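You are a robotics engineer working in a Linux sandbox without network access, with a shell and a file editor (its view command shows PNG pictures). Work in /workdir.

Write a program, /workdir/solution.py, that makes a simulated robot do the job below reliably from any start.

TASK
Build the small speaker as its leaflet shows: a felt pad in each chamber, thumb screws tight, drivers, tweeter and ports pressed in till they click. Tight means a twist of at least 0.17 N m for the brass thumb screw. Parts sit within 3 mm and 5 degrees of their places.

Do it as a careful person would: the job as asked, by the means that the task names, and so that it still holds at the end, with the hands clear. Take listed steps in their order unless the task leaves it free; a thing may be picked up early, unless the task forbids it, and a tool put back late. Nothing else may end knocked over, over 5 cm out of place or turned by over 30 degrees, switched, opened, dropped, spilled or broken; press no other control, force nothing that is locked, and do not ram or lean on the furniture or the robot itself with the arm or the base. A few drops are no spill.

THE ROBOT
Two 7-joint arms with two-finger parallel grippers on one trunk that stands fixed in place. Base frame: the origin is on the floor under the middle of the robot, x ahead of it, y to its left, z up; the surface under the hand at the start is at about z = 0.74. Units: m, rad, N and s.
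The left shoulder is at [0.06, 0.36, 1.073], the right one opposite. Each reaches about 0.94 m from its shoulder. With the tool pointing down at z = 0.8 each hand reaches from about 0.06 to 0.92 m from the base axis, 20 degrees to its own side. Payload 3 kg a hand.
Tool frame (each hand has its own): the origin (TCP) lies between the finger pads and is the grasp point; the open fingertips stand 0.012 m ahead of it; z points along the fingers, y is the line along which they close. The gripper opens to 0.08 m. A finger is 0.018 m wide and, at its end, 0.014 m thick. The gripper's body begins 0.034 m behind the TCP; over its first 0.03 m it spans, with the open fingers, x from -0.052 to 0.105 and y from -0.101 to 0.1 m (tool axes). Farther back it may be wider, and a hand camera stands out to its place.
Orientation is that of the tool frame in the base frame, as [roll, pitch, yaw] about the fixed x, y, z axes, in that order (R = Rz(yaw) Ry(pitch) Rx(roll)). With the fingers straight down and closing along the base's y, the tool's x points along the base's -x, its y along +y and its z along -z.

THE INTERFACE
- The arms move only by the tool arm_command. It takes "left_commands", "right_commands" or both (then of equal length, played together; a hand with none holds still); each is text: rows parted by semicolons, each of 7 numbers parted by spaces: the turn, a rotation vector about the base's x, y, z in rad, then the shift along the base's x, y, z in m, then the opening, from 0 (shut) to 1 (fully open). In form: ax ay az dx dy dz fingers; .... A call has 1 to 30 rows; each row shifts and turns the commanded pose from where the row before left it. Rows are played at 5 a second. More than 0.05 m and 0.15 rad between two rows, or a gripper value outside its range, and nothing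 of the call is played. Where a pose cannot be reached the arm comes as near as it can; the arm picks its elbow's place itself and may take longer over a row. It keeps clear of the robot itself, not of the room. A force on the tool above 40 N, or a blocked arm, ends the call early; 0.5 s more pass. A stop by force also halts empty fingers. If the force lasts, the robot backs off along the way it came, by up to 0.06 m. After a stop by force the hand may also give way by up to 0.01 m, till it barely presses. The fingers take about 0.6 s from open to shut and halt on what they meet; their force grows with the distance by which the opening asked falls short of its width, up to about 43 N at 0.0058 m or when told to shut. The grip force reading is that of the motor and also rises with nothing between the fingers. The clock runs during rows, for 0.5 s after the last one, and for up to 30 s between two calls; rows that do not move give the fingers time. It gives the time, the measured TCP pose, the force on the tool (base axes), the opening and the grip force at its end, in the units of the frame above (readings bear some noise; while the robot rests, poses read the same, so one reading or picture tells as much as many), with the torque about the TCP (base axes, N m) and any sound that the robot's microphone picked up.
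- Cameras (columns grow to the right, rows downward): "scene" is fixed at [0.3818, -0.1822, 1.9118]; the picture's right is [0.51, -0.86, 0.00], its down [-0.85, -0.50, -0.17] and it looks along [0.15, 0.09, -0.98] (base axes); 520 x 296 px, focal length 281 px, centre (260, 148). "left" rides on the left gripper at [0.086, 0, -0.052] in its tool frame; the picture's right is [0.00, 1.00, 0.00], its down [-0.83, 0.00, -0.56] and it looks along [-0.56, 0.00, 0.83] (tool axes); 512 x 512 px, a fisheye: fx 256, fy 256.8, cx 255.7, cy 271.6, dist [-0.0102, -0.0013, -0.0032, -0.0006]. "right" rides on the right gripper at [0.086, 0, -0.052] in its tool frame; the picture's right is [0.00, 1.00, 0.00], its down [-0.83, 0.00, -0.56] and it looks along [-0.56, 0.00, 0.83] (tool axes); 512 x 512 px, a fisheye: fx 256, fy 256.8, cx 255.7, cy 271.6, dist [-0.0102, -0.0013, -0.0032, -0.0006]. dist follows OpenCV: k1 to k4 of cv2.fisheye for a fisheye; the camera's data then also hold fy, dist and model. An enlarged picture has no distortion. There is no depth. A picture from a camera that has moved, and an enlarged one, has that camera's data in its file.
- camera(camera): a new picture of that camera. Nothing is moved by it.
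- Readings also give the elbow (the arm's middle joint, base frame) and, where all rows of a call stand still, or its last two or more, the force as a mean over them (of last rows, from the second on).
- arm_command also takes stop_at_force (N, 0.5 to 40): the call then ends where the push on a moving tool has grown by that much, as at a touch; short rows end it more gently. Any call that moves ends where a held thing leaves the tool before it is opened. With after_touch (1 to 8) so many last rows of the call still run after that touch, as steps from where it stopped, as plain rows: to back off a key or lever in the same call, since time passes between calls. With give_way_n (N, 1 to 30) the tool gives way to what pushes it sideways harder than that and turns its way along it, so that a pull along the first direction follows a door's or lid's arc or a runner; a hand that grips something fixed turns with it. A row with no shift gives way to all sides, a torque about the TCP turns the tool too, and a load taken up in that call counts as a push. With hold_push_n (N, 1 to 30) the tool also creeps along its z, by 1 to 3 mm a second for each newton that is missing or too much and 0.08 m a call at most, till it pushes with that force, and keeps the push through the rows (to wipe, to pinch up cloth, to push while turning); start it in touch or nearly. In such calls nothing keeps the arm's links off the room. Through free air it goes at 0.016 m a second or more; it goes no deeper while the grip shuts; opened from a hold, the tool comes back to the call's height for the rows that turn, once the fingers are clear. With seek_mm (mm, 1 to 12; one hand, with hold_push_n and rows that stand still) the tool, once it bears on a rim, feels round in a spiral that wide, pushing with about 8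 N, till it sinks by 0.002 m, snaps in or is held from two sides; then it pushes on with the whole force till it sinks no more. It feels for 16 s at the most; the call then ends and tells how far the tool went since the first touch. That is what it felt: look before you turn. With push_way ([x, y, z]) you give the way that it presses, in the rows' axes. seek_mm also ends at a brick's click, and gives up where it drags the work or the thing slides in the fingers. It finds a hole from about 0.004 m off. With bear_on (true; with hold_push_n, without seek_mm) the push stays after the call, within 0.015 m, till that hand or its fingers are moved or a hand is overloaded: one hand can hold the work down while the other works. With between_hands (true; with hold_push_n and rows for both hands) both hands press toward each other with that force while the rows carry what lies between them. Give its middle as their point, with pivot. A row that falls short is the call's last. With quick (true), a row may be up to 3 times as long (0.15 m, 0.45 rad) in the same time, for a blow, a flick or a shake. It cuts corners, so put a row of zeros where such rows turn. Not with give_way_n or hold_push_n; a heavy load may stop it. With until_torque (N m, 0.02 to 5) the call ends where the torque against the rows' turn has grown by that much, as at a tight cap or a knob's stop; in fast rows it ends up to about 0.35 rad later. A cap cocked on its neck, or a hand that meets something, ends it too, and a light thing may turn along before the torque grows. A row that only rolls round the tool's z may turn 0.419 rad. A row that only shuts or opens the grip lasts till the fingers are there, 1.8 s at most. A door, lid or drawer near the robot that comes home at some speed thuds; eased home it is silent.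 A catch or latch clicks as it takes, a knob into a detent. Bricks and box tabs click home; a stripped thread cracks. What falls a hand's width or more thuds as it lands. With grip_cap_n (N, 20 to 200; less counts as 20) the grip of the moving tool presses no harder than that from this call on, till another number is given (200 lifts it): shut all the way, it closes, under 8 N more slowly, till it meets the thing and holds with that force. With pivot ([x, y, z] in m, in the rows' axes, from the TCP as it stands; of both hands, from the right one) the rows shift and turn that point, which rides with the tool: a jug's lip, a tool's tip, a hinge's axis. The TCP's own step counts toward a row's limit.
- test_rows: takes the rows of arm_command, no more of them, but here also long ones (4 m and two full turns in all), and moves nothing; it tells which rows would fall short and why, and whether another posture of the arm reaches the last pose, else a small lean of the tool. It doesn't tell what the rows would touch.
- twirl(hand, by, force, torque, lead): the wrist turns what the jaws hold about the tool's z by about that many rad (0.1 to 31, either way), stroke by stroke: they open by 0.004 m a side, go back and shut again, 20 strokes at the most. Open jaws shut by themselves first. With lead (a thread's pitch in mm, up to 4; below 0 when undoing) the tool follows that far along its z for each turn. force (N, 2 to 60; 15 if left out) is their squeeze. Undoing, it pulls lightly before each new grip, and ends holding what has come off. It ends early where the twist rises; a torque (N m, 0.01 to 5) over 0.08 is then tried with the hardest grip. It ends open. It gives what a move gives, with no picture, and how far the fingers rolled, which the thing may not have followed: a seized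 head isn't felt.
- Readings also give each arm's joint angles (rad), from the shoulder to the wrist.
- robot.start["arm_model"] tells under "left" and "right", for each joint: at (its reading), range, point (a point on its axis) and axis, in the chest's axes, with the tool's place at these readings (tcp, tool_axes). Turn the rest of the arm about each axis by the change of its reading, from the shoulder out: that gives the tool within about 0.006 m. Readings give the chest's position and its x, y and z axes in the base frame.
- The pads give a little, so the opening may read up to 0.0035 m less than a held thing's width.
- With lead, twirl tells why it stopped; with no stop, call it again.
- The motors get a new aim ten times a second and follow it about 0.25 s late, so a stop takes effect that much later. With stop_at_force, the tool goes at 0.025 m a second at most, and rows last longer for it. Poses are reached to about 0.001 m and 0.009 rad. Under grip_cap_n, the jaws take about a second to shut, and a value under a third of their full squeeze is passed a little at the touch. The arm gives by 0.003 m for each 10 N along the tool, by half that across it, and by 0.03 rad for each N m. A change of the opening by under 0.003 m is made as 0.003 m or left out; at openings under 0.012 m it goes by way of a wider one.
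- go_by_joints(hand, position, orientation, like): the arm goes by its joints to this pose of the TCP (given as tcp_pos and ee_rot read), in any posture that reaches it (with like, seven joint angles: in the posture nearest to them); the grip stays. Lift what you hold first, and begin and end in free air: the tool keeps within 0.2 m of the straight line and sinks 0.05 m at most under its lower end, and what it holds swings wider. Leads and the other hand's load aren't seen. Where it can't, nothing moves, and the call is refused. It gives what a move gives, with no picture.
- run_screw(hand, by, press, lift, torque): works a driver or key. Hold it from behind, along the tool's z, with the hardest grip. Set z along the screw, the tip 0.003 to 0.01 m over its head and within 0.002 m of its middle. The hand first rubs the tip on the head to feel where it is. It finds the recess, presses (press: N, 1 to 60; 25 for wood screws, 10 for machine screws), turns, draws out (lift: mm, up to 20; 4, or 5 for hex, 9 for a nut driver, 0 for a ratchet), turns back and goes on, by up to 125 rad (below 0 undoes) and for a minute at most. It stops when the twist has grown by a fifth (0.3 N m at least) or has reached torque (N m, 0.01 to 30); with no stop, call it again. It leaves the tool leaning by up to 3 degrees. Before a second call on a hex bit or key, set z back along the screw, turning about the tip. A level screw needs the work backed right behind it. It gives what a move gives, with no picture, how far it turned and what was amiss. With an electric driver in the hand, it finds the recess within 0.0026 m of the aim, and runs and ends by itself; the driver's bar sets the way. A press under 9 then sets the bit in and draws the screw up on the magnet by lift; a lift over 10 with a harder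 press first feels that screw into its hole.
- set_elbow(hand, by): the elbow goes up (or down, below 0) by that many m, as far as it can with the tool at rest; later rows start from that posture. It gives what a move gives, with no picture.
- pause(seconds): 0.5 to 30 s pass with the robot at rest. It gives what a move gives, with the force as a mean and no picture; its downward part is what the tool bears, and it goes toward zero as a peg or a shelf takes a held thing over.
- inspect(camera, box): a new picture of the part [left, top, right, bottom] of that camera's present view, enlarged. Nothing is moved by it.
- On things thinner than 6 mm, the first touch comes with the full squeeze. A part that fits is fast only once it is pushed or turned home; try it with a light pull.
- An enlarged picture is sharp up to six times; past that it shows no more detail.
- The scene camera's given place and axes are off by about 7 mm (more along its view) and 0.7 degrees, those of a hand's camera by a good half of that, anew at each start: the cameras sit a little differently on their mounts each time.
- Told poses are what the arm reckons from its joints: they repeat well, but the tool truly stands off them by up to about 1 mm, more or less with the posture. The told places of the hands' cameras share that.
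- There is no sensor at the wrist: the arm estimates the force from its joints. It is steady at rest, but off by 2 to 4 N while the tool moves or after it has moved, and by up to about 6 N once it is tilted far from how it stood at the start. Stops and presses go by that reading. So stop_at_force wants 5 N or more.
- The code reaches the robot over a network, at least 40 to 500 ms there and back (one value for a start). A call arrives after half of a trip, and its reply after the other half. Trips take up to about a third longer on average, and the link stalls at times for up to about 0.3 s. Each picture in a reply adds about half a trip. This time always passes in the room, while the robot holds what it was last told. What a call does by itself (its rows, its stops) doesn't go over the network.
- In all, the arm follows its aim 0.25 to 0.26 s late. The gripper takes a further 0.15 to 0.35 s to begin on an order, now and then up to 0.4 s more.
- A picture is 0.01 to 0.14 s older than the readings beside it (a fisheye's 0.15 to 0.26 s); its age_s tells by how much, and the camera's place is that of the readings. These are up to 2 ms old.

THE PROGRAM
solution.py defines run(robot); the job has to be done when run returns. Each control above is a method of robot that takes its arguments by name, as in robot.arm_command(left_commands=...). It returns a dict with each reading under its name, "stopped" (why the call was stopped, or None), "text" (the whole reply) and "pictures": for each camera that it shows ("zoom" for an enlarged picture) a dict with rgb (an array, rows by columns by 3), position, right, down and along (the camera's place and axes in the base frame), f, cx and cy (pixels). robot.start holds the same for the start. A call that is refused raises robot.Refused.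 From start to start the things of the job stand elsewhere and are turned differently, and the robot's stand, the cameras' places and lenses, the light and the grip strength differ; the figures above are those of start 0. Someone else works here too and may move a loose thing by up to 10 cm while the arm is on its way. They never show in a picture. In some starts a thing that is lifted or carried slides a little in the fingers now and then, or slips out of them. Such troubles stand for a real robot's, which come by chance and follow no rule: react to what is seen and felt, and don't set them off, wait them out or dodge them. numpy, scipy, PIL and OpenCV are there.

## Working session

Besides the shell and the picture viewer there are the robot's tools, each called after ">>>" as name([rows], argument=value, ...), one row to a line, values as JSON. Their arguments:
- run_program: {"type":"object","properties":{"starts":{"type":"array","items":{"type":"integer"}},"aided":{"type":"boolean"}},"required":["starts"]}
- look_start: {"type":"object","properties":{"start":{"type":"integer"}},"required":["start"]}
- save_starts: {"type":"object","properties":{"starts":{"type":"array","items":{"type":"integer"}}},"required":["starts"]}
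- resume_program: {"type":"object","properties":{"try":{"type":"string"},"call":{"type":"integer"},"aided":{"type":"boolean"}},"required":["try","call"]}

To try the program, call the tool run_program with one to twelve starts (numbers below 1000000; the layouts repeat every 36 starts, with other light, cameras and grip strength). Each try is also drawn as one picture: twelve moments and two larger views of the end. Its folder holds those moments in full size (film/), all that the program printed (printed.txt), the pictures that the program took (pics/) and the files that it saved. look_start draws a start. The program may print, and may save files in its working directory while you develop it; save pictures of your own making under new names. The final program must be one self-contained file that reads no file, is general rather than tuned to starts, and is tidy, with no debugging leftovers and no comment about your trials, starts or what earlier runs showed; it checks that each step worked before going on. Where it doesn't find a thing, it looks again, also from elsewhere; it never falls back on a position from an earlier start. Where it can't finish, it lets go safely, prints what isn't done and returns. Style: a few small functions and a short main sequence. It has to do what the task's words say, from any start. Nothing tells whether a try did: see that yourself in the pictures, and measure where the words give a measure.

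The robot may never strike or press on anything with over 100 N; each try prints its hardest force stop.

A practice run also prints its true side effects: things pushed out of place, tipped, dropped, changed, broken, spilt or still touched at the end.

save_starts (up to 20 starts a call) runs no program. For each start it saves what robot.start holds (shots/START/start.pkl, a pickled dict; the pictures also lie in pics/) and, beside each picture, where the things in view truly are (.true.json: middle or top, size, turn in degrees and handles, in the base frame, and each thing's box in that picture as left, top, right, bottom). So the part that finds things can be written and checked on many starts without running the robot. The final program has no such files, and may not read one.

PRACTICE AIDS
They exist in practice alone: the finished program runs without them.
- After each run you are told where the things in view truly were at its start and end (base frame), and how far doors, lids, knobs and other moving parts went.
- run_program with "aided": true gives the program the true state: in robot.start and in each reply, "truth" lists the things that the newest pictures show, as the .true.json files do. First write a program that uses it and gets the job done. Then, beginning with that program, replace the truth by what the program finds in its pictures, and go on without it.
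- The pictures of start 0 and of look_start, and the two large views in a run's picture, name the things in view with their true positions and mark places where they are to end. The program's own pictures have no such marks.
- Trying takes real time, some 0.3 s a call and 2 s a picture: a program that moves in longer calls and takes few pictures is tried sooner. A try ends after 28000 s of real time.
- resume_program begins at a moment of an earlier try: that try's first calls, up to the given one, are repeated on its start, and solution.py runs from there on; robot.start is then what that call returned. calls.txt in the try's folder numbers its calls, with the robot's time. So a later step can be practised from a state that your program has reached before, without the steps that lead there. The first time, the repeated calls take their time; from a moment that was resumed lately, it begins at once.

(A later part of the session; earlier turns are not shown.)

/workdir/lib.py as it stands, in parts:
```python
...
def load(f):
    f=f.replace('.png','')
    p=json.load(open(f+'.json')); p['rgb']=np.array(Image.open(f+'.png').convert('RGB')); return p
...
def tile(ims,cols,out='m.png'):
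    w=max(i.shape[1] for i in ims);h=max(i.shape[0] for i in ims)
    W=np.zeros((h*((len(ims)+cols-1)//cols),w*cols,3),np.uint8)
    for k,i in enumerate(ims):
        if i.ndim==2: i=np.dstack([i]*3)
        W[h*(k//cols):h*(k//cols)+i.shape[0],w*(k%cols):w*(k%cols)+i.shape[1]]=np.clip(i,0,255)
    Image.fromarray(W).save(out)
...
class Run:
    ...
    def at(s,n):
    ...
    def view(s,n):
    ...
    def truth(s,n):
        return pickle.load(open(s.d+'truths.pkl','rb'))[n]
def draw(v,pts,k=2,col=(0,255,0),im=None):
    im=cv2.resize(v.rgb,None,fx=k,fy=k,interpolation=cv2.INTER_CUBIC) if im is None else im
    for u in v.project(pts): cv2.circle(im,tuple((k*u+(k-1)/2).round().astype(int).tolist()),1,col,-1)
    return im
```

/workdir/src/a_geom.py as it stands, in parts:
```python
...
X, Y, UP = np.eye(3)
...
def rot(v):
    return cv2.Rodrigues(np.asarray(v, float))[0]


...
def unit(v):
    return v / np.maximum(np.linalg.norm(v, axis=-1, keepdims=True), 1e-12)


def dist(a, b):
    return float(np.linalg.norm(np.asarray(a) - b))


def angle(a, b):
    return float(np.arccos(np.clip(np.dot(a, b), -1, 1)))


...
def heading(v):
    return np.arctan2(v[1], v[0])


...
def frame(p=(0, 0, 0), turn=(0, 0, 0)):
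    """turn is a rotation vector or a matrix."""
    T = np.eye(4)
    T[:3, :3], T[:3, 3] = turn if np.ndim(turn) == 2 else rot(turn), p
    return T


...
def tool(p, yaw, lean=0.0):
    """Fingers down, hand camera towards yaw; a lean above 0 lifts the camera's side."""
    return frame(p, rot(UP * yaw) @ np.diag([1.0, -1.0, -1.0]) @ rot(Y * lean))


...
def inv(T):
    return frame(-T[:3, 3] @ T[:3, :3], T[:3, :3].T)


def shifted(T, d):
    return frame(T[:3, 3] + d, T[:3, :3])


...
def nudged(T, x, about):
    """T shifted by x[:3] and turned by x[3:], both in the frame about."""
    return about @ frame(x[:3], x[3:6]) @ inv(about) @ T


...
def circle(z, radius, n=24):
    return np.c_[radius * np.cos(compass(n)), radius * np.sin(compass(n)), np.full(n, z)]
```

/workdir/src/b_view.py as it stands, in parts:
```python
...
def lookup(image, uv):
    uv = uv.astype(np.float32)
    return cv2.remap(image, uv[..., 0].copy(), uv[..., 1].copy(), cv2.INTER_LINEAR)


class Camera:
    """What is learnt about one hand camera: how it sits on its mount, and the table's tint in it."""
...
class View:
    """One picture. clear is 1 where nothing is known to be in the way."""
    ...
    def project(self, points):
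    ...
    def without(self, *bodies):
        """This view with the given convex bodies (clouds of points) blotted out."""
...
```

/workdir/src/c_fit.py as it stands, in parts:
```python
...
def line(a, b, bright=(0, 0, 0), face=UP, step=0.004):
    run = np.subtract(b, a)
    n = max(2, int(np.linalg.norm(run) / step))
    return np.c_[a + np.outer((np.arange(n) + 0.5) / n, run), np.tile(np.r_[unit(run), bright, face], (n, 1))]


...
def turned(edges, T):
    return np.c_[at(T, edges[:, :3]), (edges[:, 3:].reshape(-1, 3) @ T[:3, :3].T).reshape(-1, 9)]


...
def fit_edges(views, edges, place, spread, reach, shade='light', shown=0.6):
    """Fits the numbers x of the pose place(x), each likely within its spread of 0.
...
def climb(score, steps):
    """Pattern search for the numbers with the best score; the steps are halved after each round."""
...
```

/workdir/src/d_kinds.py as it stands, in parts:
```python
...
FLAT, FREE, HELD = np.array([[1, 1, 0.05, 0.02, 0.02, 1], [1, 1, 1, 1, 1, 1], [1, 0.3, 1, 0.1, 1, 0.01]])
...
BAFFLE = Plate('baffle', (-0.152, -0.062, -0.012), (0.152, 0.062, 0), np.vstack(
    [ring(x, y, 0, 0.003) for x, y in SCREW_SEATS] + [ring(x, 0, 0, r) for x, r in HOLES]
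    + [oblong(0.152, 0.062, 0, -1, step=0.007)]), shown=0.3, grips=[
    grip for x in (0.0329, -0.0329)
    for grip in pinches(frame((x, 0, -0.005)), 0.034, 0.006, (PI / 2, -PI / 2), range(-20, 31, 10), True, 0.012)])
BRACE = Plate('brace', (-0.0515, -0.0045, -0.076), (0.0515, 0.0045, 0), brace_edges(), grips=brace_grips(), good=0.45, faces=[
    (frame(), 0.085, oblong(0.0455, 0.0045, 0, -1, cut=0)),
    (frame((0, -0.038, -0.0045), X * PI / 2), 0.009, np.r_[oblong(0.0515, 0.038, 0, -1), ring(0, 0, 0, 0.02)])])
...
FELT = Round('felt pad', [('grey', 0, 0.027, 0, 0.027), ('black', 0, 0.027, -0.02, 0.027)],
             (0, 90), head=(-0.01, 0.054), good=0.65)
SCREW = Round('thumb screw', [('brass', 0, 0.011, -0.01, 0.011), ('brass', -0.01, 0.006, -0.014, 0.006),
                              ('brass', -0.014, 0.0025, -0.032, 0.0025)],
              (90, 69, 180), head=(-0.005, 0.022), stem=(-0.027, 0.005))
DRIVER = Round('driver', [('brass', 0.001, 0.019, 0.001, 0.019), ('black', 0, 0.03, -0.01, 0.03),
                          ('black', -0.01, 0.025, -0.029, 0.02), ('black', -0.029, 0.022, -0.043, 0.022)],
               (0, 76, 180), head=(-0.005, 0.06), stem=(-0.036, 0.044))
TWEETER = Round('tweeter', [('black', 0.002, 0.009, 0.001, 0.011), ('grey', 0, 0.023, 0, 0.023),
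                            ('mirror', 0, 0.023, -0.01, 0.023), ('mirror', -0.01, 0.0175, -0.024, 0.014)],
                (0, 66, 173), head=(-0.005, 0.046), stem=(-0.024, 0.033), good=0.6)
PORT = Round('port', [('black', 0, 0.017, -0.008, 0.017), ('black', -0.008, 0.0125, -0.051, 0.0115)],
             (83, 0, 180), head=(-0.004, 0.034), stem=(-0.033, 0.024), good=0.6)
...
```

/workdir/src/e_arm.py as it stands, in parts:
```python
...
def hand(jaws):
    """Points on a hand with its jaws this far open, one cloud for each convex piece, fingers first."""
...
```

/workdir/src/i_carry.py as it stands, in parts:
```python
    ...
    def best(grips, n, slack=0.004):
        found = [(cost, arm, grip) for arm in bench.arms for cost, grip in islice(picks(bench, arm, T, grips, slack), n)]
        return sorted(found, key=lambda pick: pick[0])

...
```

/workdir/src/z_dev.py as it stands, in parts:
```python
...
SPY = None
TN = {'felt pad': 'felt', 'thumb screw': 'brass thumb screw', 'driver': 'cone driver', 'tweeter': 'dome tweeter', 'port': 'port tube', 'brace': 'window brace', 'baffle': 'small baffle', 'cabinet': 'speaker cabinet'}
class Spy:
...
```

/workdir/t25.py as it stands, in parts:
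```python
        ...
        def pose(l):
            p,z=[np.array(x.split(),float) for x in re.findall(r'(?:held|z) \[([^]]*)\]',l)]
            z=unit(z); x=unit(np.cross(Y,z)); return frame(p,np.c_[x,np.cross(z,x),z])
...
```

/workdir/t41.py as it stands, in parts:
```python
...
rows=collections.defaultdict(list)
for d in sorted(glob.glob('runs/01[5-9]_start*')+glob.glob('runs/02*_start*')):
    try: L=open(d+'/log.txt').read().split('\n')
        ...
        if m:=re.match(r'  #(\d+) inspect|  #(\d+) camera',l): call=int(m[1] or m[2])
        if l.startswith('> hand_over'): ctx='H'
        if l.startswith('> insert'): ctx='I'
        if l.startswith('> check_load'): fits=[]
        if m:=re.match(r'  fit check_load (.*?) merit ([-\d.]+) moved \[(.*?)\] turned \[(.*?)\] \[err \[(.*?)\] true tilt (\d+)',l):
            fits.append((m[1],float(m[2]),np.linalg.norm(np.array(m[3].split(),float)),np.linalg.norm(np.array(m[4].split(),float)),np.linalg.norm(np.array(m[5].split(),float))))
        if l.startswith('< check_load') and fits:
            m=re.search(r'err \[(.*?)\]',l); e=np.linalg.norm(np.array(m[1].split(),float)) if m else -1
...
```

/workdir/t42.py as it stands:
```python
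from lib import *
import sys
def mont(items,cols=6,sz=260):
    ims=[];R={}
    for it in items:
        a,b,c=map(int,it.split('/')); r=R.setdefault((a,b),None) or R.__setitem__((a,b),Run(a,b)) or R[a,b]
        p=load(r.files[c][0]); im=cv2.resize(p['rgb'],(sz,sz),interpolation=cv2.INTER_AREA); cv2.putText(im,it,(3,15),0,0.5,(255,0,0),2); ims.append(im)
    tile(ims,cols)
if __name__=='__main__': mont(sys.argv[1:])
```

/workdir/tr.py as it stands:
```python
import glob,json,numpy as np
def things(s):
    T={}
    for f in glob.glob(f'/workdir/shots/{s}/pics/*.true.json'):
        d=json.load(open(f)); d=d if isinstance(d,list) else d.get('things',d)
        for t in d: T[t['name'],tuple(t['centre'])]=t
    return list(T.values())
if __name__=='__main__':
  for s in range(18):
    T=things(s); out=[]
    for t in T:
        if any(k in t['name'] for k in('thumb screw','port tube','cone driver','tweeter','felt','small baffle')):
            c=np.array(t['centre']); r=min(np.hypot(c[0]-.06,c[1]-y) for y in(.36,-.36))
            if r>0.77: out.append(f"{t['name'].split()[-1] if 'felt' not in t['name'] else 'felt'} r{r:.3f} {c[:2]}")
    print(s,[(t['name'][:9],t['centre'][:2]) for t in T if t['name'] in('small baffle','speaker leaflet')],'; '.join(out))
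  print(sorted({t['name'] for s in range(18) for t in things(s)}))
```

View /workdir/m.png

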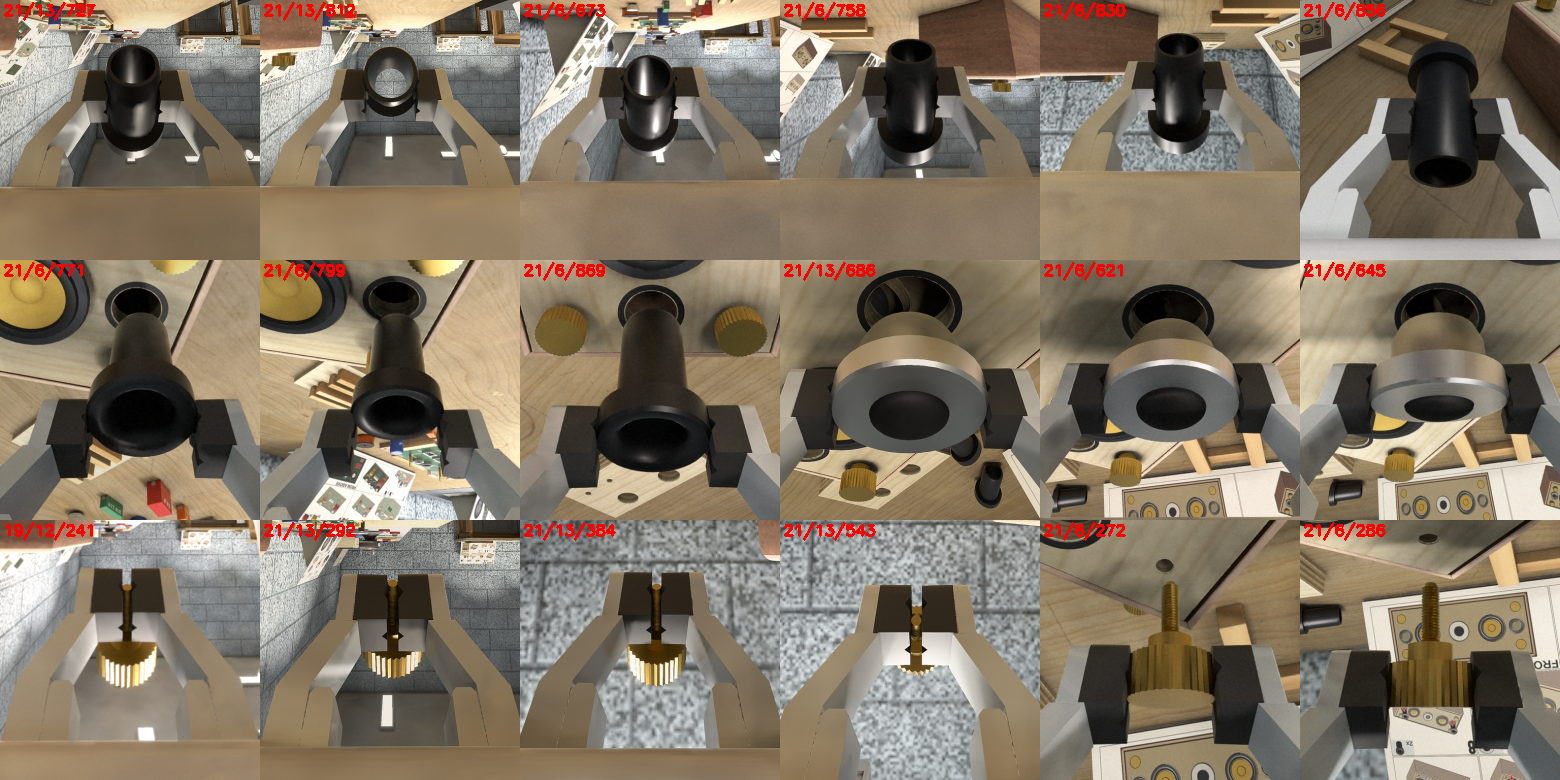

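```bash
cd /workdir; cat > held.py <<'E'
from lib import *
K={k.name:k for k in (BRACE,FELT,BAFFLE,SCREW,DRIVER,TWEETER,PORT)}
TN={'felt pad':'felt','thumb screw':'brass thumb screw','driver':'cone driver','tweeter':'dome tweeter','port':'port tube','brace':'window brace','baffle':'small baffle'}
def cases(run,start):
    r=Run(run,start); out=[]; held=None; ctx=''; call=0; kind=None
    for l in r.log:
        if m:=re.match(r'  #(\d+) (inspect|camera)',l): call=int(m[1])
        if l.startswith('> hand_over'): ctx='H'
        if l.startswith('> insert'): ctx='I'
        if m:=re.match(r'  fit check_load (.*?) merit',l): kind=K[m[1]]; got=True
        if l.startswith('> check_load'): got=False
        if l.startswith('< check_load') and got: out.append(dict(run=run,start=start,call=call,kind=kind.name,ctx=ctx,held=held))
        if m:=re.match(r'< (grasp|check_load) .*held \[(.*?)\] z \[(.*?)\]',l):
            p,z=(np.array(m[i].split(),float) for i in (2,3)); held=(p,z)
    for c in out:
        r.at(c['call']); v=r.view(c['call']); kind=K[c['kind']]; p,z=c['held']; z=unit(z)
        x=unit(np.cross(Y,z)); c['held']=frame(p,np.c_[x,np.cross(z,x),z])
        tt=[t for t in r.truth(c['call']) if TN[kind.name] in t['name'] and 'rack' not in t['name']]
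        t=min(tt,key=lambda t:dist(t['centre'],v.tool[:3,3])); c['truth']=at(inv(v.tool),t['centre']); c['tilt']=t['tilt']
        c['file']=r.files[c['call']]; c['tool']=v.tool; c['mount']=v.camera.mount; c['wood']=v.camera.wood; c['cabinet']=r.bench.cabinet
    return out
def view_of(c):
    cam=Camera(); cam.mount,cam.wood=c['mount'],c['wood']; p=load(c['file'][0]); v=View(p,cam)
    if c['file'][1]=='camera': v.clear[415:]=0
    v=v.without(*(at(c['tool'],piece) for piece in hand(round(c['file'][3],3))[:6])); v.rgb=p['rgb']; return v
if __name__=='__main__':
    C=[]
    for d in sorted(glob.glob('runs/019_start*')+glob.glob('runs/02*_start*')):
        try: C+=cases(int(d[5:8]),int(d.split('start')[1]))
        except Exception as e: print(d,repr(e))
    pickle.dump(C,open('held.pkl','wb'))
    for c in C:
        k=K[c['kind']]
        if isinstance(k,Round): print(c['run'],c['start'],c['call'],k.name[:6],c['ctx'],'prior err',((at(c['held'],k.middle)-c['truth'])*1000).round(1),'tilt %.0f true %d'%(np.degrees(angle((c['tool']@c['held'])[:3,2],UP)),c['tilt']))
E
python3 held.py | awk '{printf "%s%s", $0, (NR%2?" | ":"\n")}' | sed 's/prior err //g; s/  */ /g'
```

```text
19 10 199 thumb H [-1.8 -0.5 0.4] tilt 90 true 90 | 19 12 85 thumb H [-1.6 -0.2 -0.4] tilt 45 true 45
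19 12 197 thumb H [-0.8 1.1 -0.6] tilt 45 true 45 | 19 12 212 thumb I [-1.1 -0.5 -0.9] tilt 0 true 1
19 12 241 thumb H [-0.4 -0.1 -0.2] tilt 33 true 33 | 19 12 254 thumb I [-0.6 0.7 0.5] tilt 0 true 0
19 12 292 thumb H [-0.7 0.5 -0.2] tilt 32 true 32 | 19 3 190 thumb H [ 0.2 0.3 -0.2] tilt 90 true 90
19 5 92 thumb H [-1.3 2.5 -0.1] tilt 45 true 44 | 19 5 105 thumb I [-1.8 -0.9 -1.1] tilt 0 true 0
19 5 186 thumb H [-1.3 0.3 0.5] tilt 45 true 45 | 19 5 199 thumb I [-0.4 1. -1.3] tilt 0 true 0
19 5 227 thumb H [-0.2 2.8 -0.3] tilt 45 true 44 | 19 5 240 thumb I [ 0.6 -2. 0.2] tilt 0 true 1
20 12 122 driver I [-2.8 1.3 0.8] tilt 0 true 0 | 20 3 105 driver I [-0.2 -0.9 0.6] tilt 0 true 0
20 5 76 driver I [-0.4 -0.2 1.3] tilt 0 true 0 | 20 8 77 driver I [-2. 0.1 0.4] tilt 0 true 0
21 13 292 thumb H [-1. 0.5 -4.8] tilt 33 true 40 | 21 13 305 thumb I [-4.8 -0.1 -2. ] tilt 0 true 7
21 13 384 thumb H [-0.6 -1. -0.2] tilt 33 true 33 | 21 13 402 thumb I [-1.2 -0.7 -0.3] tilt 0 true 1
21 13 458 thumb H [-0.9 -0.2 0. ] tilt 33 true 33 | 21 13 543 thumb H [ 1.1 -1.3 1. ] tilt 53 true 56
21 13 556 thumb I [ 0.5 -0.6 1.8] tilt 0 true 3 | 21 13 591 thumb H [-1.5 1.9 -0.4] tilt 45 true 45
21 13 608 thumb I [ 0.3 -0.5 -1.4] tilt 0 true 0 | 21 13 634 driver I [-1.8 0.9 0.6] tilt 0 true 0
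21 13 660 driver I [-1.9 -0.6 0.4] tilt 0 true 0 | 21 13 686 tweete I [-3. -0.3 1.7] tilt 0 true 0
21 13 727 port H [ 0.1 -0.2 0.3] tilt 45 true 45 | 21 13 812 port H [-2.5 0.7 -8.8] tilt 45 true 74
21 13 910 port H [ 3.1 1.6 -0.1] tilt 45 true 47 | 21 13 977 port H [ 1. -0.1 -0. ] tilt 45 true 46
21 6 253 thumb H [-2.3 1.5 0.6] tilt 45 true 45 | 21 6 265 thumb I [-0.6 -0.8 -1.9] tilt 0 true 1
21 6 272 thumb I [-5.9 2.8 4.2] tilt 0 true 20 | 21 6 279 thumb I [-4.1 2.2 5.1] tilt 0 true 3
21 6 286 thumb I [-5.4 2.9 5.6] tilt 1 true 5 | 21 6 337 thumb H [ 1.1 0.4 -1. ] tilt 45 true 50
21 6 353 thumb I [ 0.1 -1.3 1.5] tilt 0 true 5 | 21 6 408 thumb H [-2.4 0.4 -0.4] tilt 45 true 45
21 6 420 thumb I [-0.5 0.2 -1.7] tilt 0 true 1 | 21 6 453 thumb H [0.5 0.3 0. ] tilt 45 true 45
21 6 469 thumb I [-1.4 0.4 1.3] tilt 0 true 1 | 21 6 512 thumb H [-1.7 0.8 -0.4] tilt 45 true 45
21 6 525 thumb I [ 0. -0.4 -1.5] tilt 0 true 1 | 21 6 555 driver I [-2. -0.9 1.2] tilt 0 true 0
21 6 596 driver I [-2.1 1.2 0.8] tilt 0 true 0 | 21 6 621 tweete I [-2.3 -0.1 1.4] tilt 0 true 1
21 6 645 tweete I [-4.6 0.8 1.8] tilt 0 true 16 | 21 6 673 port H [ 7. 0.9 -1.5] tilt 45 true 50
21 6 758 port H [-1.6 1.2 0.2] tilt 37 true 37 | 21 6 771 port I [-4.8 -1.1 -0.1] tilt 0 true 7
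21 6 799 port I [ 1.8 1.5 -9.7] tilt 1 true 12 | 21 6 830 port H [-2. 0.1 -0.9] tilt 38 true 38
21 6 856 port H [-0.3 -1.4 0.1] tilt 90 true 90 | 21 6 869 port I [-3.4 -0.5 2. ] tilt 0 true 3
21 6 929 port H [2.8 1.3 0.5] tilt 45 true 47 | 21 6 987 port H [ 0.6 0.6 -0.4] tilt 45 true 45
21 6 1038 port H [ 1.5 -0.2 0.8] tilt 45 true 45 | 21 6 1098 port H [-0.6 0.6 0.5] tilt 45 true 45
21 6 1151 port H [0.7 1.2 0.1] tilt 45 true 47 | 21 6 1205 port H [ 7.7 0.3 -1.6] tilt 45 true 45
21 6 1258 port H [ 3.4 -0.6 -0.6] tilt 45 true 46 | 
```

```bash
cd /workdir; cat > t43.py <<'E'
from held import *
C=pickle.load(open('held.pkl','rb'))
def outline(profile, eye):
    """Edge model of a turned part as seen from eye (own frame)."""
    side = unit(np.cross(UP, eye)); 
    edges=[]
    for _, a, ra, b, rb in profile:
        for z,r in ((a,ra),(b,rb)):
            out=circle(0,1,36); edges.append(np.c_[out*r+UP*z,np.cross(UP,out),0*out,np.tile(unit(eye),(36,1))])
        if a-b>0.003:
            d=np.hypot(*eye[:2]); zm=(a+b)/2; rm=(ra+rb)/2
            c=np.clip((rm+(ra-rb)/(a-b)*(eye[2]-zm))/max(d,1e-6),-1,1)
            for s in (1,-1) if abs(c)<1 else ():
                o=rot(UP*(heading(eye)+s*np.arccos(c)))@X
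                edges.append(line(o*ra+UP*a,o*rb+UP*b,face=unit(eye),step=0.002))
    edges=np.vstack(edges)
    rays=edges[:,None,:3]+unit(eye-edges[:,:3])[:,None]*np.arange(0.001,0.07,0.001)[:,None]
    zs,rs=np.array([(z,r) for _,a,ra,b,rb in profile for z,r in ((a,ra),(b,rb))])[::-1].T
    hidden=(np.hypot(rays[...,0],rays[...,1])<np.interp(rays[...,2],zs,rs,0,0)-0.0002).any(1)
    return edges[~hidden]
PROF={'thumb screw':[('brass', 0, 0.011, -0.01, 0.011), ('brass', -0.01, 0.006, -0.014, 0.006),('brass', -0.014, 0.0025, -0.032, 0.0025)],
'driver':[('brass', 0.001, 0.019, 0.001, 0.019), ('black', 0, 0.03, -0.01, 0.03),('black', -0.01, 0.025, -0.029, 0.02), ('black', -0.029, 0.022, -0.043, 0.022)],
'tweeter':[('black', 0.002, 0.009, 0.001, 0.011), ('grey', 0, 0.023, 0, 0.023),('mirror', 0, 0.023, -0.01, 0.023), ('mirror', -0.01, 0.0175, -0.024, 0.014)],
'port':[('black', 0, 0.017, -0.008, 0.017), ('black', -0.008, 0.0125, -0.051, 0.0115)]}
def get(s): return next(c for c in C if f"{c['run']}/{c['start']}/{c['call']}"==s)
if __name__=='__main__':
  ims=[]
  for s in sys.argv[1:]:
    c=get(s); v=view_of(c); T=c['tool']@c['held']; e=outline(PROF[c['kind']],at(inv(T),v.eye))
    im=draw(v,at(T,e[:,:3]),1,im=(255*(v.rgb/255)**0.7).astype(np.uint8)); ims.append(cv2.resize(im,(520,520))); print(v.rgb.shape,v.focal)
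  tile(ims,3)
E
python3 t43.py 21/13/727 21/6/1098 21/6/856 21/13/686 20/3/105 19/5/199
```

```text
(512, 512, 3) [411.1 411.1]
(512, 512, 3) [408.2 408.2]
(512, 512, 3) [456.6 456.6]
(512, 512, 3) [630.6 630.6]
(512, 512, 3) [375.8 375.8]
(512, 512, 3) [667.4 667.4]
```

View /workdir/m.png

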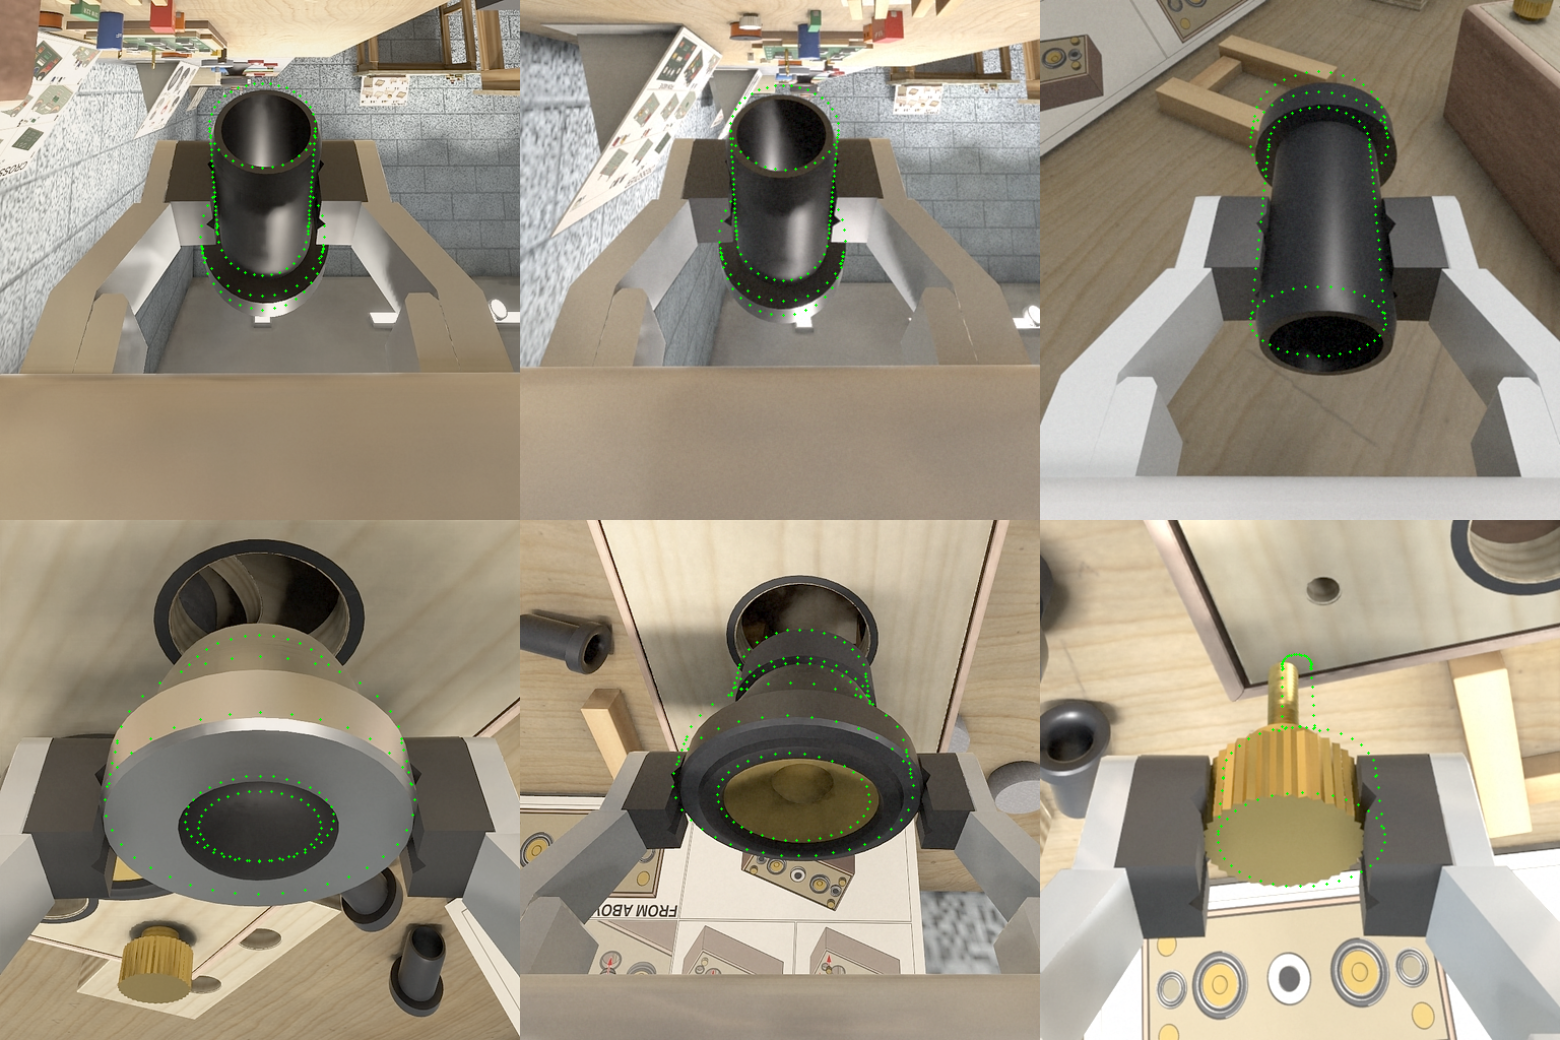

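```bash
cd /workdir; cat > t44.py <<'E'
from t43 import *
def efit(v,prof,T,tool,reach=0.004,size=0.03):
    e=outline(prof,at(inv(T),v.eye)); spread=HELD*np.repeat([0.008,0.25],3)
    x,share=fit_edges([v],e,lambda x:nudged(T,x,tool),spread,reach)
    return nudged(T,x,tool),share
def rings(kind,names,cands):
    "offsets of single rings, at the fitted pose"
    data=[]
    for s in names:
        c=get(s); v=view_of(c); T=c['tool']@c['held']
        for _ in range(2): T,m=efit(v,PROF[kind],T,c['tool'])
        data.append((v,T)); print(s,round(m,2),((at(inv(c['tool'])@T,K[kind].middle)-c['truth'])*1000).round(1),round(np.degrees(angle(T[:3,2],UP))),c['tilt'])
    return data
if __name__=='__main__':
  ims=[]
  PROF['tweeter']=[('black', 0, 0.012, 0, 0.012), ('grey', 0, 0.022, -0.001, 0.023),('mirror', -0.001, 0.023, -0.01, 0.023), ('mirror', -0.01, 0.017, -0.024, 0.017)]
  for kind,names in (('tweeter',['21/13/686','21/6/621','21/6/645']),('port',['21/13/727','21/6/856','21/6/869']),('driver',['20/3/105','21/6/596']),('thumb screw',['19/5/199','21/13/384','19/12/241','21/6/286'])):
    for v,T in rings(kind,names,0):
        e=outline(PROF[kind],at(inv(T),v.eye)); im=draw(v,at(T,e[:,:3]),1,im=(255*(v.rgb/255)**0.7).astype(np.uint8)); ims.append(im[40:420,66:446])
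  tile(ims,4)
E
python3 t44.py
```

```text
21/13/686 0.37 [-2.3 -0.6 -1.3] 0 0
21/6/621 0.45 [-6.   0.2 -0. ] 4 1
21/6/645 0.21 [-2.2  1.5  1. ] 4 16
21/13/727 0.52 [-3.5  0.6  0.8] 41 45
21/6/856 0.19 [ 3.  -0.4 -2.2] 91 90
21/6/869 0.58 [-0.7  0.3  0.4] 2 3
20/3/105 0.61 [ 0.6  0.9 -0.5] 2 0
21/6/596 0.58 [-0.9  0.8 -0.9] 1 0
19/5/199 0.37 [ 3.3 -1.2 -3.2] 3 0
21/13/384 0.15 [-1.   2.6  0.4] 32 33
19/12/241 0.11 [ 7.6 -0.4 -3.6] 35 33
21/6/286 0.37 [-3.3  3.1  3.1] 1 5
```

View /workdir/m.png

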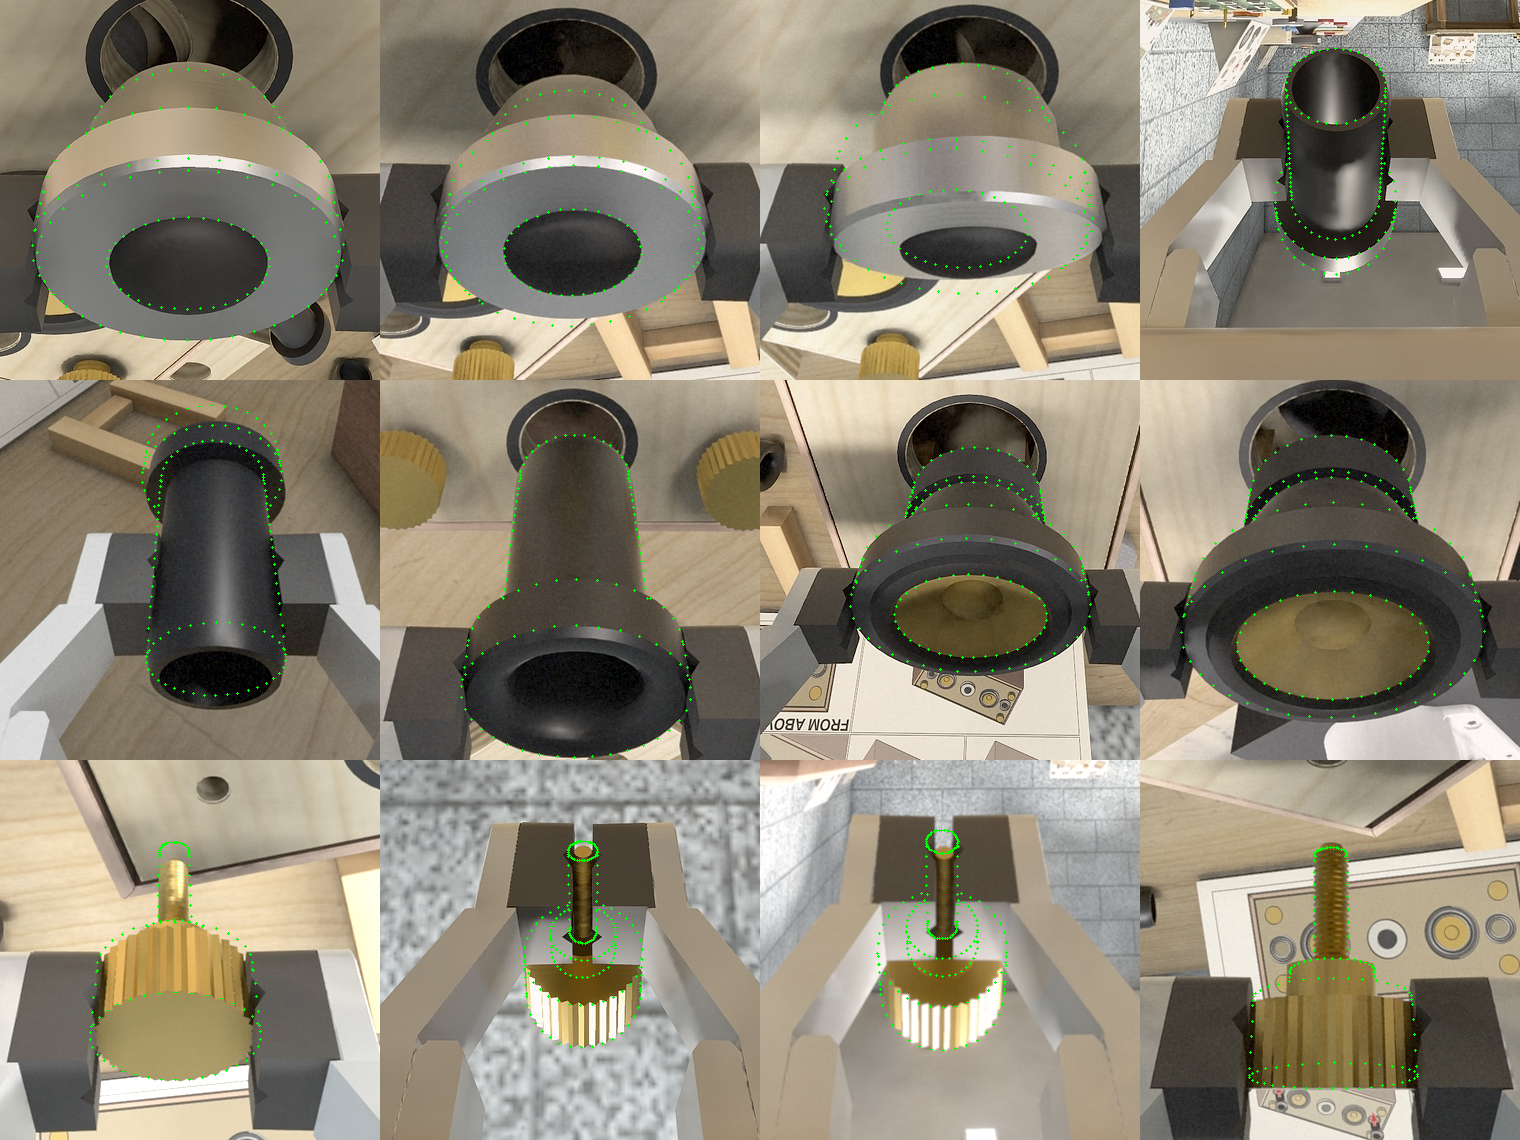

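```bash
cd /workdir; cat > t45.py <<'E'
from t43 import *
PROF['tweeter']=[('black', 0, 0.0115, 0, 0.0115), ('grey', 0, 0.022, -0.001, 0.023),('mirror', -0.001, 0.023, -0.01, 0.023), ('mirror', -0.01, 0.0175, -0.024, 0.017)]
PROF['port']=[('black', 0, 0.017, -0.008, 0.017), ('black', -0.008, 0.0125, -0.051, 0.012)]
def model(kind,T,eye):
    return outline(PROF[kind.name],at(inv(T),eye)) if kind.name in PROF else kind.edges[(kind.edges[:,9:]*unit(at(inv(T),eye)-kind.edges[:,:3])).sum(1)>0.12]
def slid(v,kind,T,tool,K0=0.06,sig=1.5,pen=0.03,R=0.012,dbg=False):
    img=cv2.GaussianBlur(v.tint,(0,0),sig); 
    g=np.dstack([cv2.Sobel(img[...,2],-1,*d) for d in ((1,0),(0,1))])/8*sig*2.5*v.clear[...,None]
    w=np.dstack([cv2.Sobel(img[...,0],-1,*d) for d in ((1,0),(0,1))])/8*sig*2.5*v.clear[...,None]
    G=np.dstack([g,w])
    a=np.arange(-R,R+1e-6,0.001); S=np.array(list(product(a,(-0.0007,0.0007),a))); best=[]
    for turn in np.radians(np.arange(-42,43,3)):
        P=nudged(T,np.r_[0,0,0,0,turn,0],tool); e=turned(model(kind,P,v.eye),P)
        uv=v.project(e[:,:3]); n=unit(v.project(e[:,:3]+1e-3*e[:,3:6])-uv)[:,::-1]*[-1,1]
        uv=v.project(e[:,:3]+(S@tool[:3,:3].T)[:,None]); s=lookup(G,uv); c=lookup(v.clear,uv)
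        across=np.hypot((s[...,:2]*n).sum(-1),(s[...,2:]*n).sum(-1)); tot=np.linalg.norm(s,axis=-1)
        val=(2*across**2-tot**2)/(tot**2+K0**2)
        sc=val.sum(1)/np.maximum(c.sum(1),0.6*len(e))-pen*(np.linalg.norm(S,axis=1)/0.01+abs(turn)/0.4)
        i=sc.argmax(); best.append((sc[i],shifted(P,tool[:3,:3]@S[i])))
    return max(best,key=lambda b:b[0])[::-1]
def centre(k): return (k.points.min(0)+k.points.max(0))/2
if __name__=='__main__':
  ims=[];out=[]
  for c in C:
    if not any(c['kind'].startswith(a) for a in sys.argv[1:]): continue
    k=K[c['kind']]; v=view_of(c); H=c['held'].copy(); H[1,3]-=0*at(H,k.middle)[1]; T0=c['tool']@H; t0=time.time()
    T,m=slid(v,k,T0,c['tool']); e0=(at(H,centre(k))-c['truth'])*1000; e=(at(inv(c['tool'])@T,centre(k))-c['truth'])*1000
    out.append(f"{c['run']}/{c['start']}/{c['call']} {c['ctx']} m{m:.2f} prior {e0[0]:.0f},{e0[2]:.0f},{np.degrees(angle(T0[:3,2],UP))-c['tilt']:.0f} fit {e[0]:.0f},{e[2]:.0f},{np.degrees(angle(T[:3,2],UP))-c['tilt']:.0f}")
    im=draw(v,at(T,model(k,T,v.eye)[:,:3]),1,im=(255*(v.rgb/255)**0.7).astype(np.uint8)); ims.append(cv2.resize(im[40:420,66:446],(260,260),interpolation=cv2.INTER_AREA))
  for i in range(0,len(out),3): print(' | '.join(out[i:i+3]))
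  print(time.time()-t0); tile(ims,6)
E
python3 t45.py port tweeter driver
```

```text
20/12/122 I m0.61 prior -3,0,0 fit -4,1,0 | 20/3/105 I m0.72 prior -0,0,0 fit -1,0,0 | 20/5/76 I m0.88 prior -0,1,0 fit -0,-0,0
20/8/77 I m0.86 prior -2,-0,0 fit -2,-0,0 | 21/13/634 I m0.86 prior -2,0,0 fit 0,-2,0 | 21/13/660 I m0.82 prior -2,-0,0 fit -1,-1,0
21/13/686 I m0.65 prior -3,1,0 fit -2,-2,0 | 21/13/727 H m0.82 prior 0,0,-0 fit -4,1,-3 | 21/13/812 H m0.90 prior -3,-9,-29 fit 4,-4,7
21/13/910 H m0.82 prior 3,-0,-2 fit -3,-0,-2 | 21/13/977 H m0.79 prior 1,-0,-1 fit -2,-0,-1 | 21/6/555 I m0.84 prior -2,1,0 fit -0,-1,0
21/6/596 I m0.86 prior -2,0,0 fit -1,-2,0 | 21/6/621 I m0.81 prior -2,0,-1 fit -0,-4,-1 | 21/6/645 I m0.46 prior -5,1,-16 fit 4,-10,14
21/6/673 H m0.82 prior 7,-1,-5 fit -5,2,-2 | 21/6/758 H m0.76 prior -2,0,0 fit -3,2,-3 | 21/6/771 I m0.47 prior -5,-0,-7 fit 6,-3,-1
21/6/799 I m0.55 prior 2,-10,-11 fit -5,4,0 | 21/6/830 H m0.70 prior -2,-1,-0 fit -4,2,-6 | 21/6/856 H m0.61 prior -0,0,-0 fit -4,-1,-3
21/6/869 I m0.77 prior -3,2,-3 fit -2,1,-3 | 21/6/929 H m0.79 prior 3,0,-2 fit -5,2,-2 | 21/6/987 H m0.77 prior 1,-0,0 fit -6,2,-3
21/6/1038 H m0.82 prior 2,1,-0 fit -6,2,-3 | 21/6/1098 H m0.77 prior -1,0,0 fit -0,13,39 | 21/6/1151 H m0.81 prior 1,0,-2 fit -5,2,-2
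21/6/1205 H m0.71 prior 8,-2,0 fit -3,1,-3 | 21/6/1258 H m0.69 prior 3,-1,-1 fit 3,-4,8
0.7691800594329834
```

View /workdir/m.png

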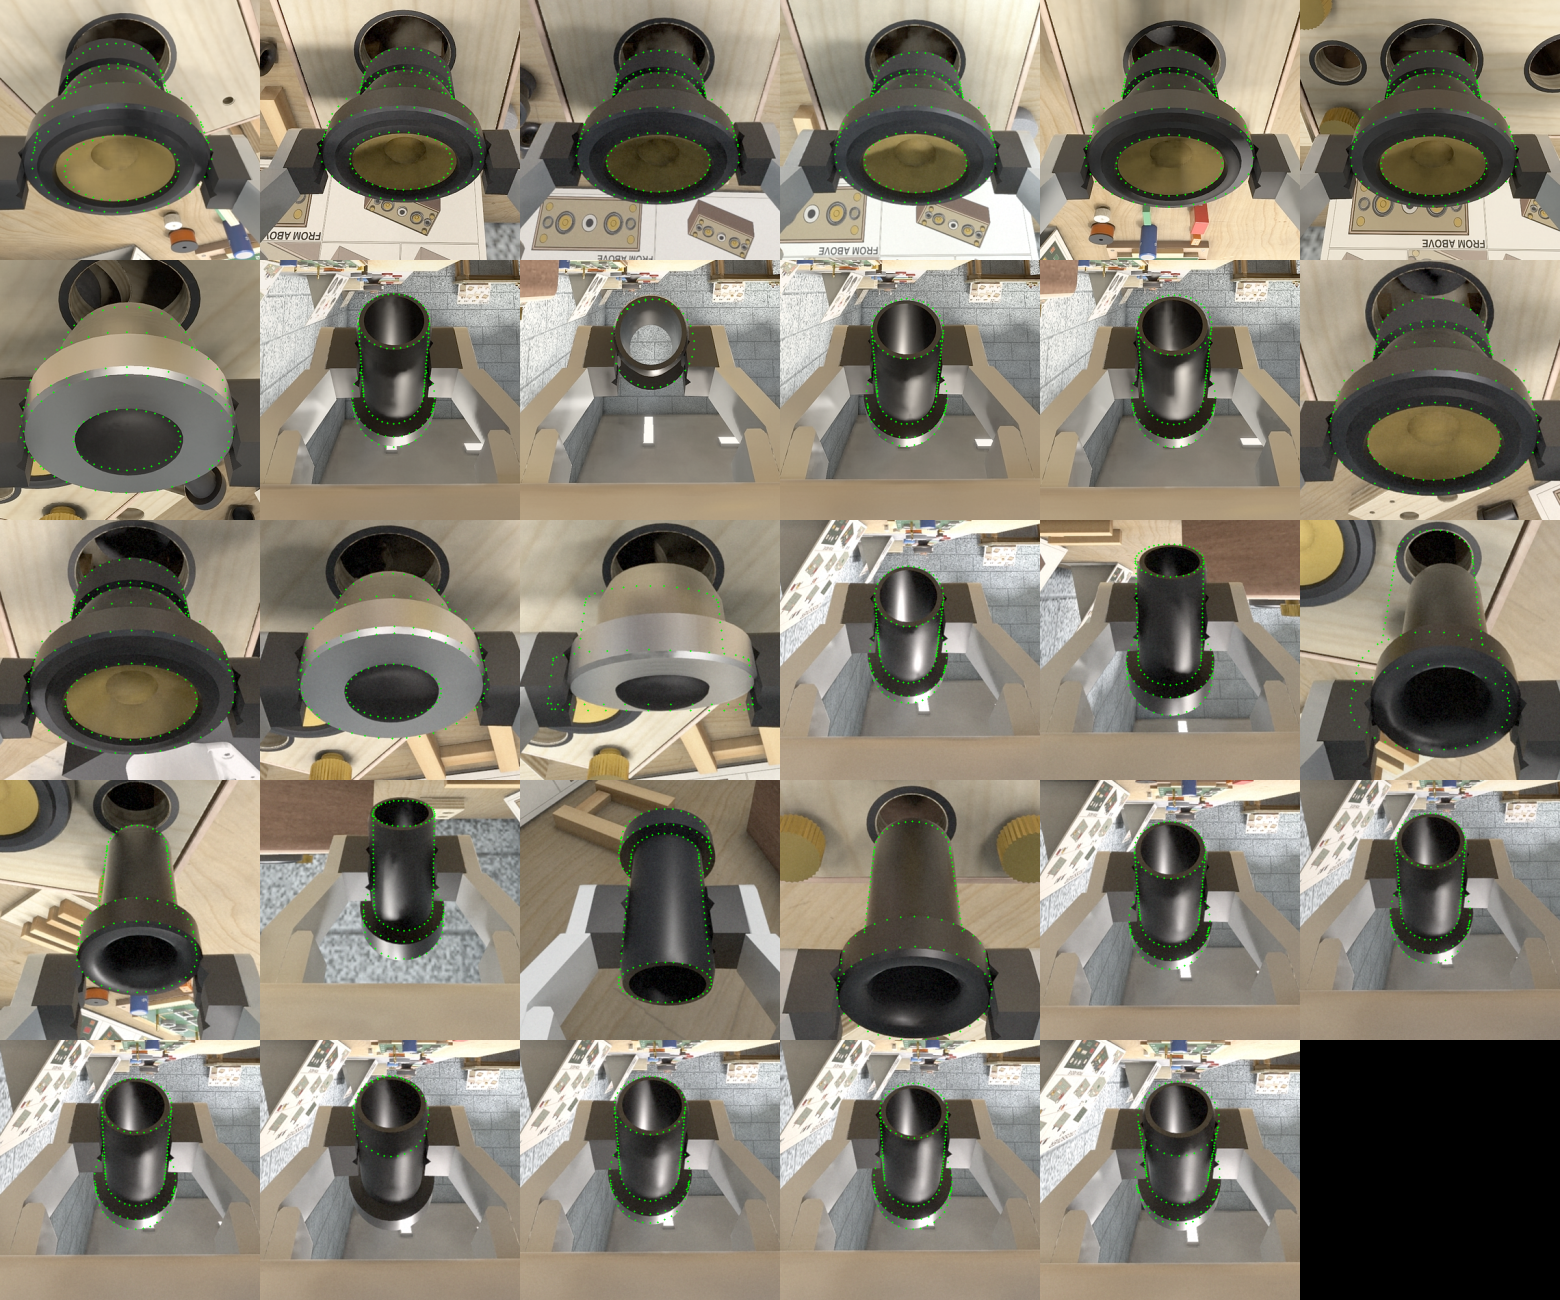

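```bash
cd /workdir; cat > t46.py <<'E'
from t45 import *
def grads(v,sig=1.2):
    img=cv2.GaussianBlur(v.tint,(0,0),sig)
    return np.dstack([cv2.Sobel(img[...,c],-1,*d) for c in (2,0) for d in ((1,0),(0,1))])/8*sig*2.5*v.clear[...,None]
def sc(v,G,e):
    uv=v.project(e[:,:3]); n=unit(v.project(e[:,:3]+1e-3*e[:,3:6])-uv)[:,::-1]*[-1,1]; s=lookup(G,uv[None])[0]
    across=np.hypot((s[...,:2]*n).sum(-1),(s[...,2:]*n).sum(-1)); return (across/(across+0.15)).sum()
def dims(kind,names,mk,d0):
    k=K[kind]; D=[]
    for s in names:
        c=get(s); v=view_of(c); H=c['held'].copy(); H[:3,3]+=c['truth']-at(H,centre(k)); H[1,3]=0
        D.append([v,grads(v),c['tool']@H,c['tool'],np.zeros(3)])
    side=np.array([0.517,0,0.855]); pose=lambda T,tool,x: nudged(T,np.r_[side*x[0]+Y*x[1],0,x[2],0],frame(at(T,centre(k)),tool[:3,:3]))
    d=np.array(d0)
    for it in range(3):
        for q in D:
            v,G,T,tool,_=q; e=outline(mk(d),at(inv(T),v.eye))
            S=[np.array(x) for x in product(np.arange(-.003,.0031,.0005),np.arange(-.002,.0021,.0005),[0])]
            x0=max(S,key=lambda x:sc(v,G,turned(e,pose(T,tool,x))))
            q[4]=x0+climb(lambda x:sc(v,G,turned(e,pose(T,tool,x0+x))),np.array([.0005,.0005,.01]))
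        def tot(x): return sum(sc(v,G,e:=turned(outline(mk(d+x),at(inv(T),v.eye)),pose(T,tool,y)))/len(e) for v,G,T,tool,y in D)
        d=d+climb(tot,np.full(len(d),0.0008)); print(kind,d*1000,tot(0*d)/len(D))
dims('port',['21/13/727','21/13/977','21/6/758','21/6/830','21/6/856','21/6/987','21/6/1038','21/6/1098'],lambda d:[('b',0,d[0],-d[1],d[0]),('b',-d[1],d[2],-d[5],d[3]),('b',-d[5],d[4],-d[5],d[4])],[.017,.008,.012,.0115,.0095,.051])
dims('tweeter',['21/13/686','21/6/621'],lambda d:[('b',d[6],d[0],d[6],d[0]),('g',d[6],d[1],d[6]-.001,d[2]),('m',d[6]-.001,d[2],-d[3],d[2]),('m',-d[3],d[4],-d[5],d[4])],[.0115,.022,.023,.01,.017,.024,0])
E
python3 t46.py
```

```text
port [16.9  8.  11.9  9.3  9.5 51. ] 0.5886280299000749
port [16.9  8.  11.9  9.3  9.4 51. ] 0.5938837802259307
port [16.9  8.  11.9  9.3  9.4 51. ] 0.5951652714552484
tweeter [11.7 21.6 23.3  8.9 16.1 26.5  0. ] 0.5452308829616273
tweeter [11.7 21.5 23.3  8.9 16.  26.8  0. ] 0.5491814788415283
tweeter [11.7 21.5 23.2  8.9 16.  26.8  0. ] 0.5499564788834426
```

```bash
cd /workdir; python3 - <<'E'
from tr import *
import collections
for n in ('dome tweeter','cone driver','port tube','brass thumb screw','felt pad'):
    print(n,collections.Counter((t['tilt'],t['centre'][2]) for s in range(18) for t in things(s) if t['name']==n).most_common(9))
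E
sed -i '/^dims(/d' t46.py; cat >> t46.py <<'E'
dims('port',['21/13/727','21/13/977','21/6/758','21/6/830','21/6/856','21/6/987','21/6/1038','21/6/1098'],lambda d:[('b',0,.017,-.008,.017),('b',-.008,d[0],-.051,d[1]),('b',-.051,.0094,-.051,.0094)],[.012,.0115])
E
python3 t46.py; python3 t42.py 21/13/686 21/6/645
```

```text
dome tweeter [((0, 0.753), 18)]
cone driver [((0, 0.762), 36)]
port tube [((83, 0.755), 35), ((83, 0.754), 1)]
brass thumb screw [((90, 0.751), 71), ((2, 0.764), 1)]
felt pad [((0, 0.75), 54)]
port [11.9  9.3] 0.591282119792755
port [11.9  9.3] 0.5938849080660555
port [11.9  9.3] 0.5938849080660555
```

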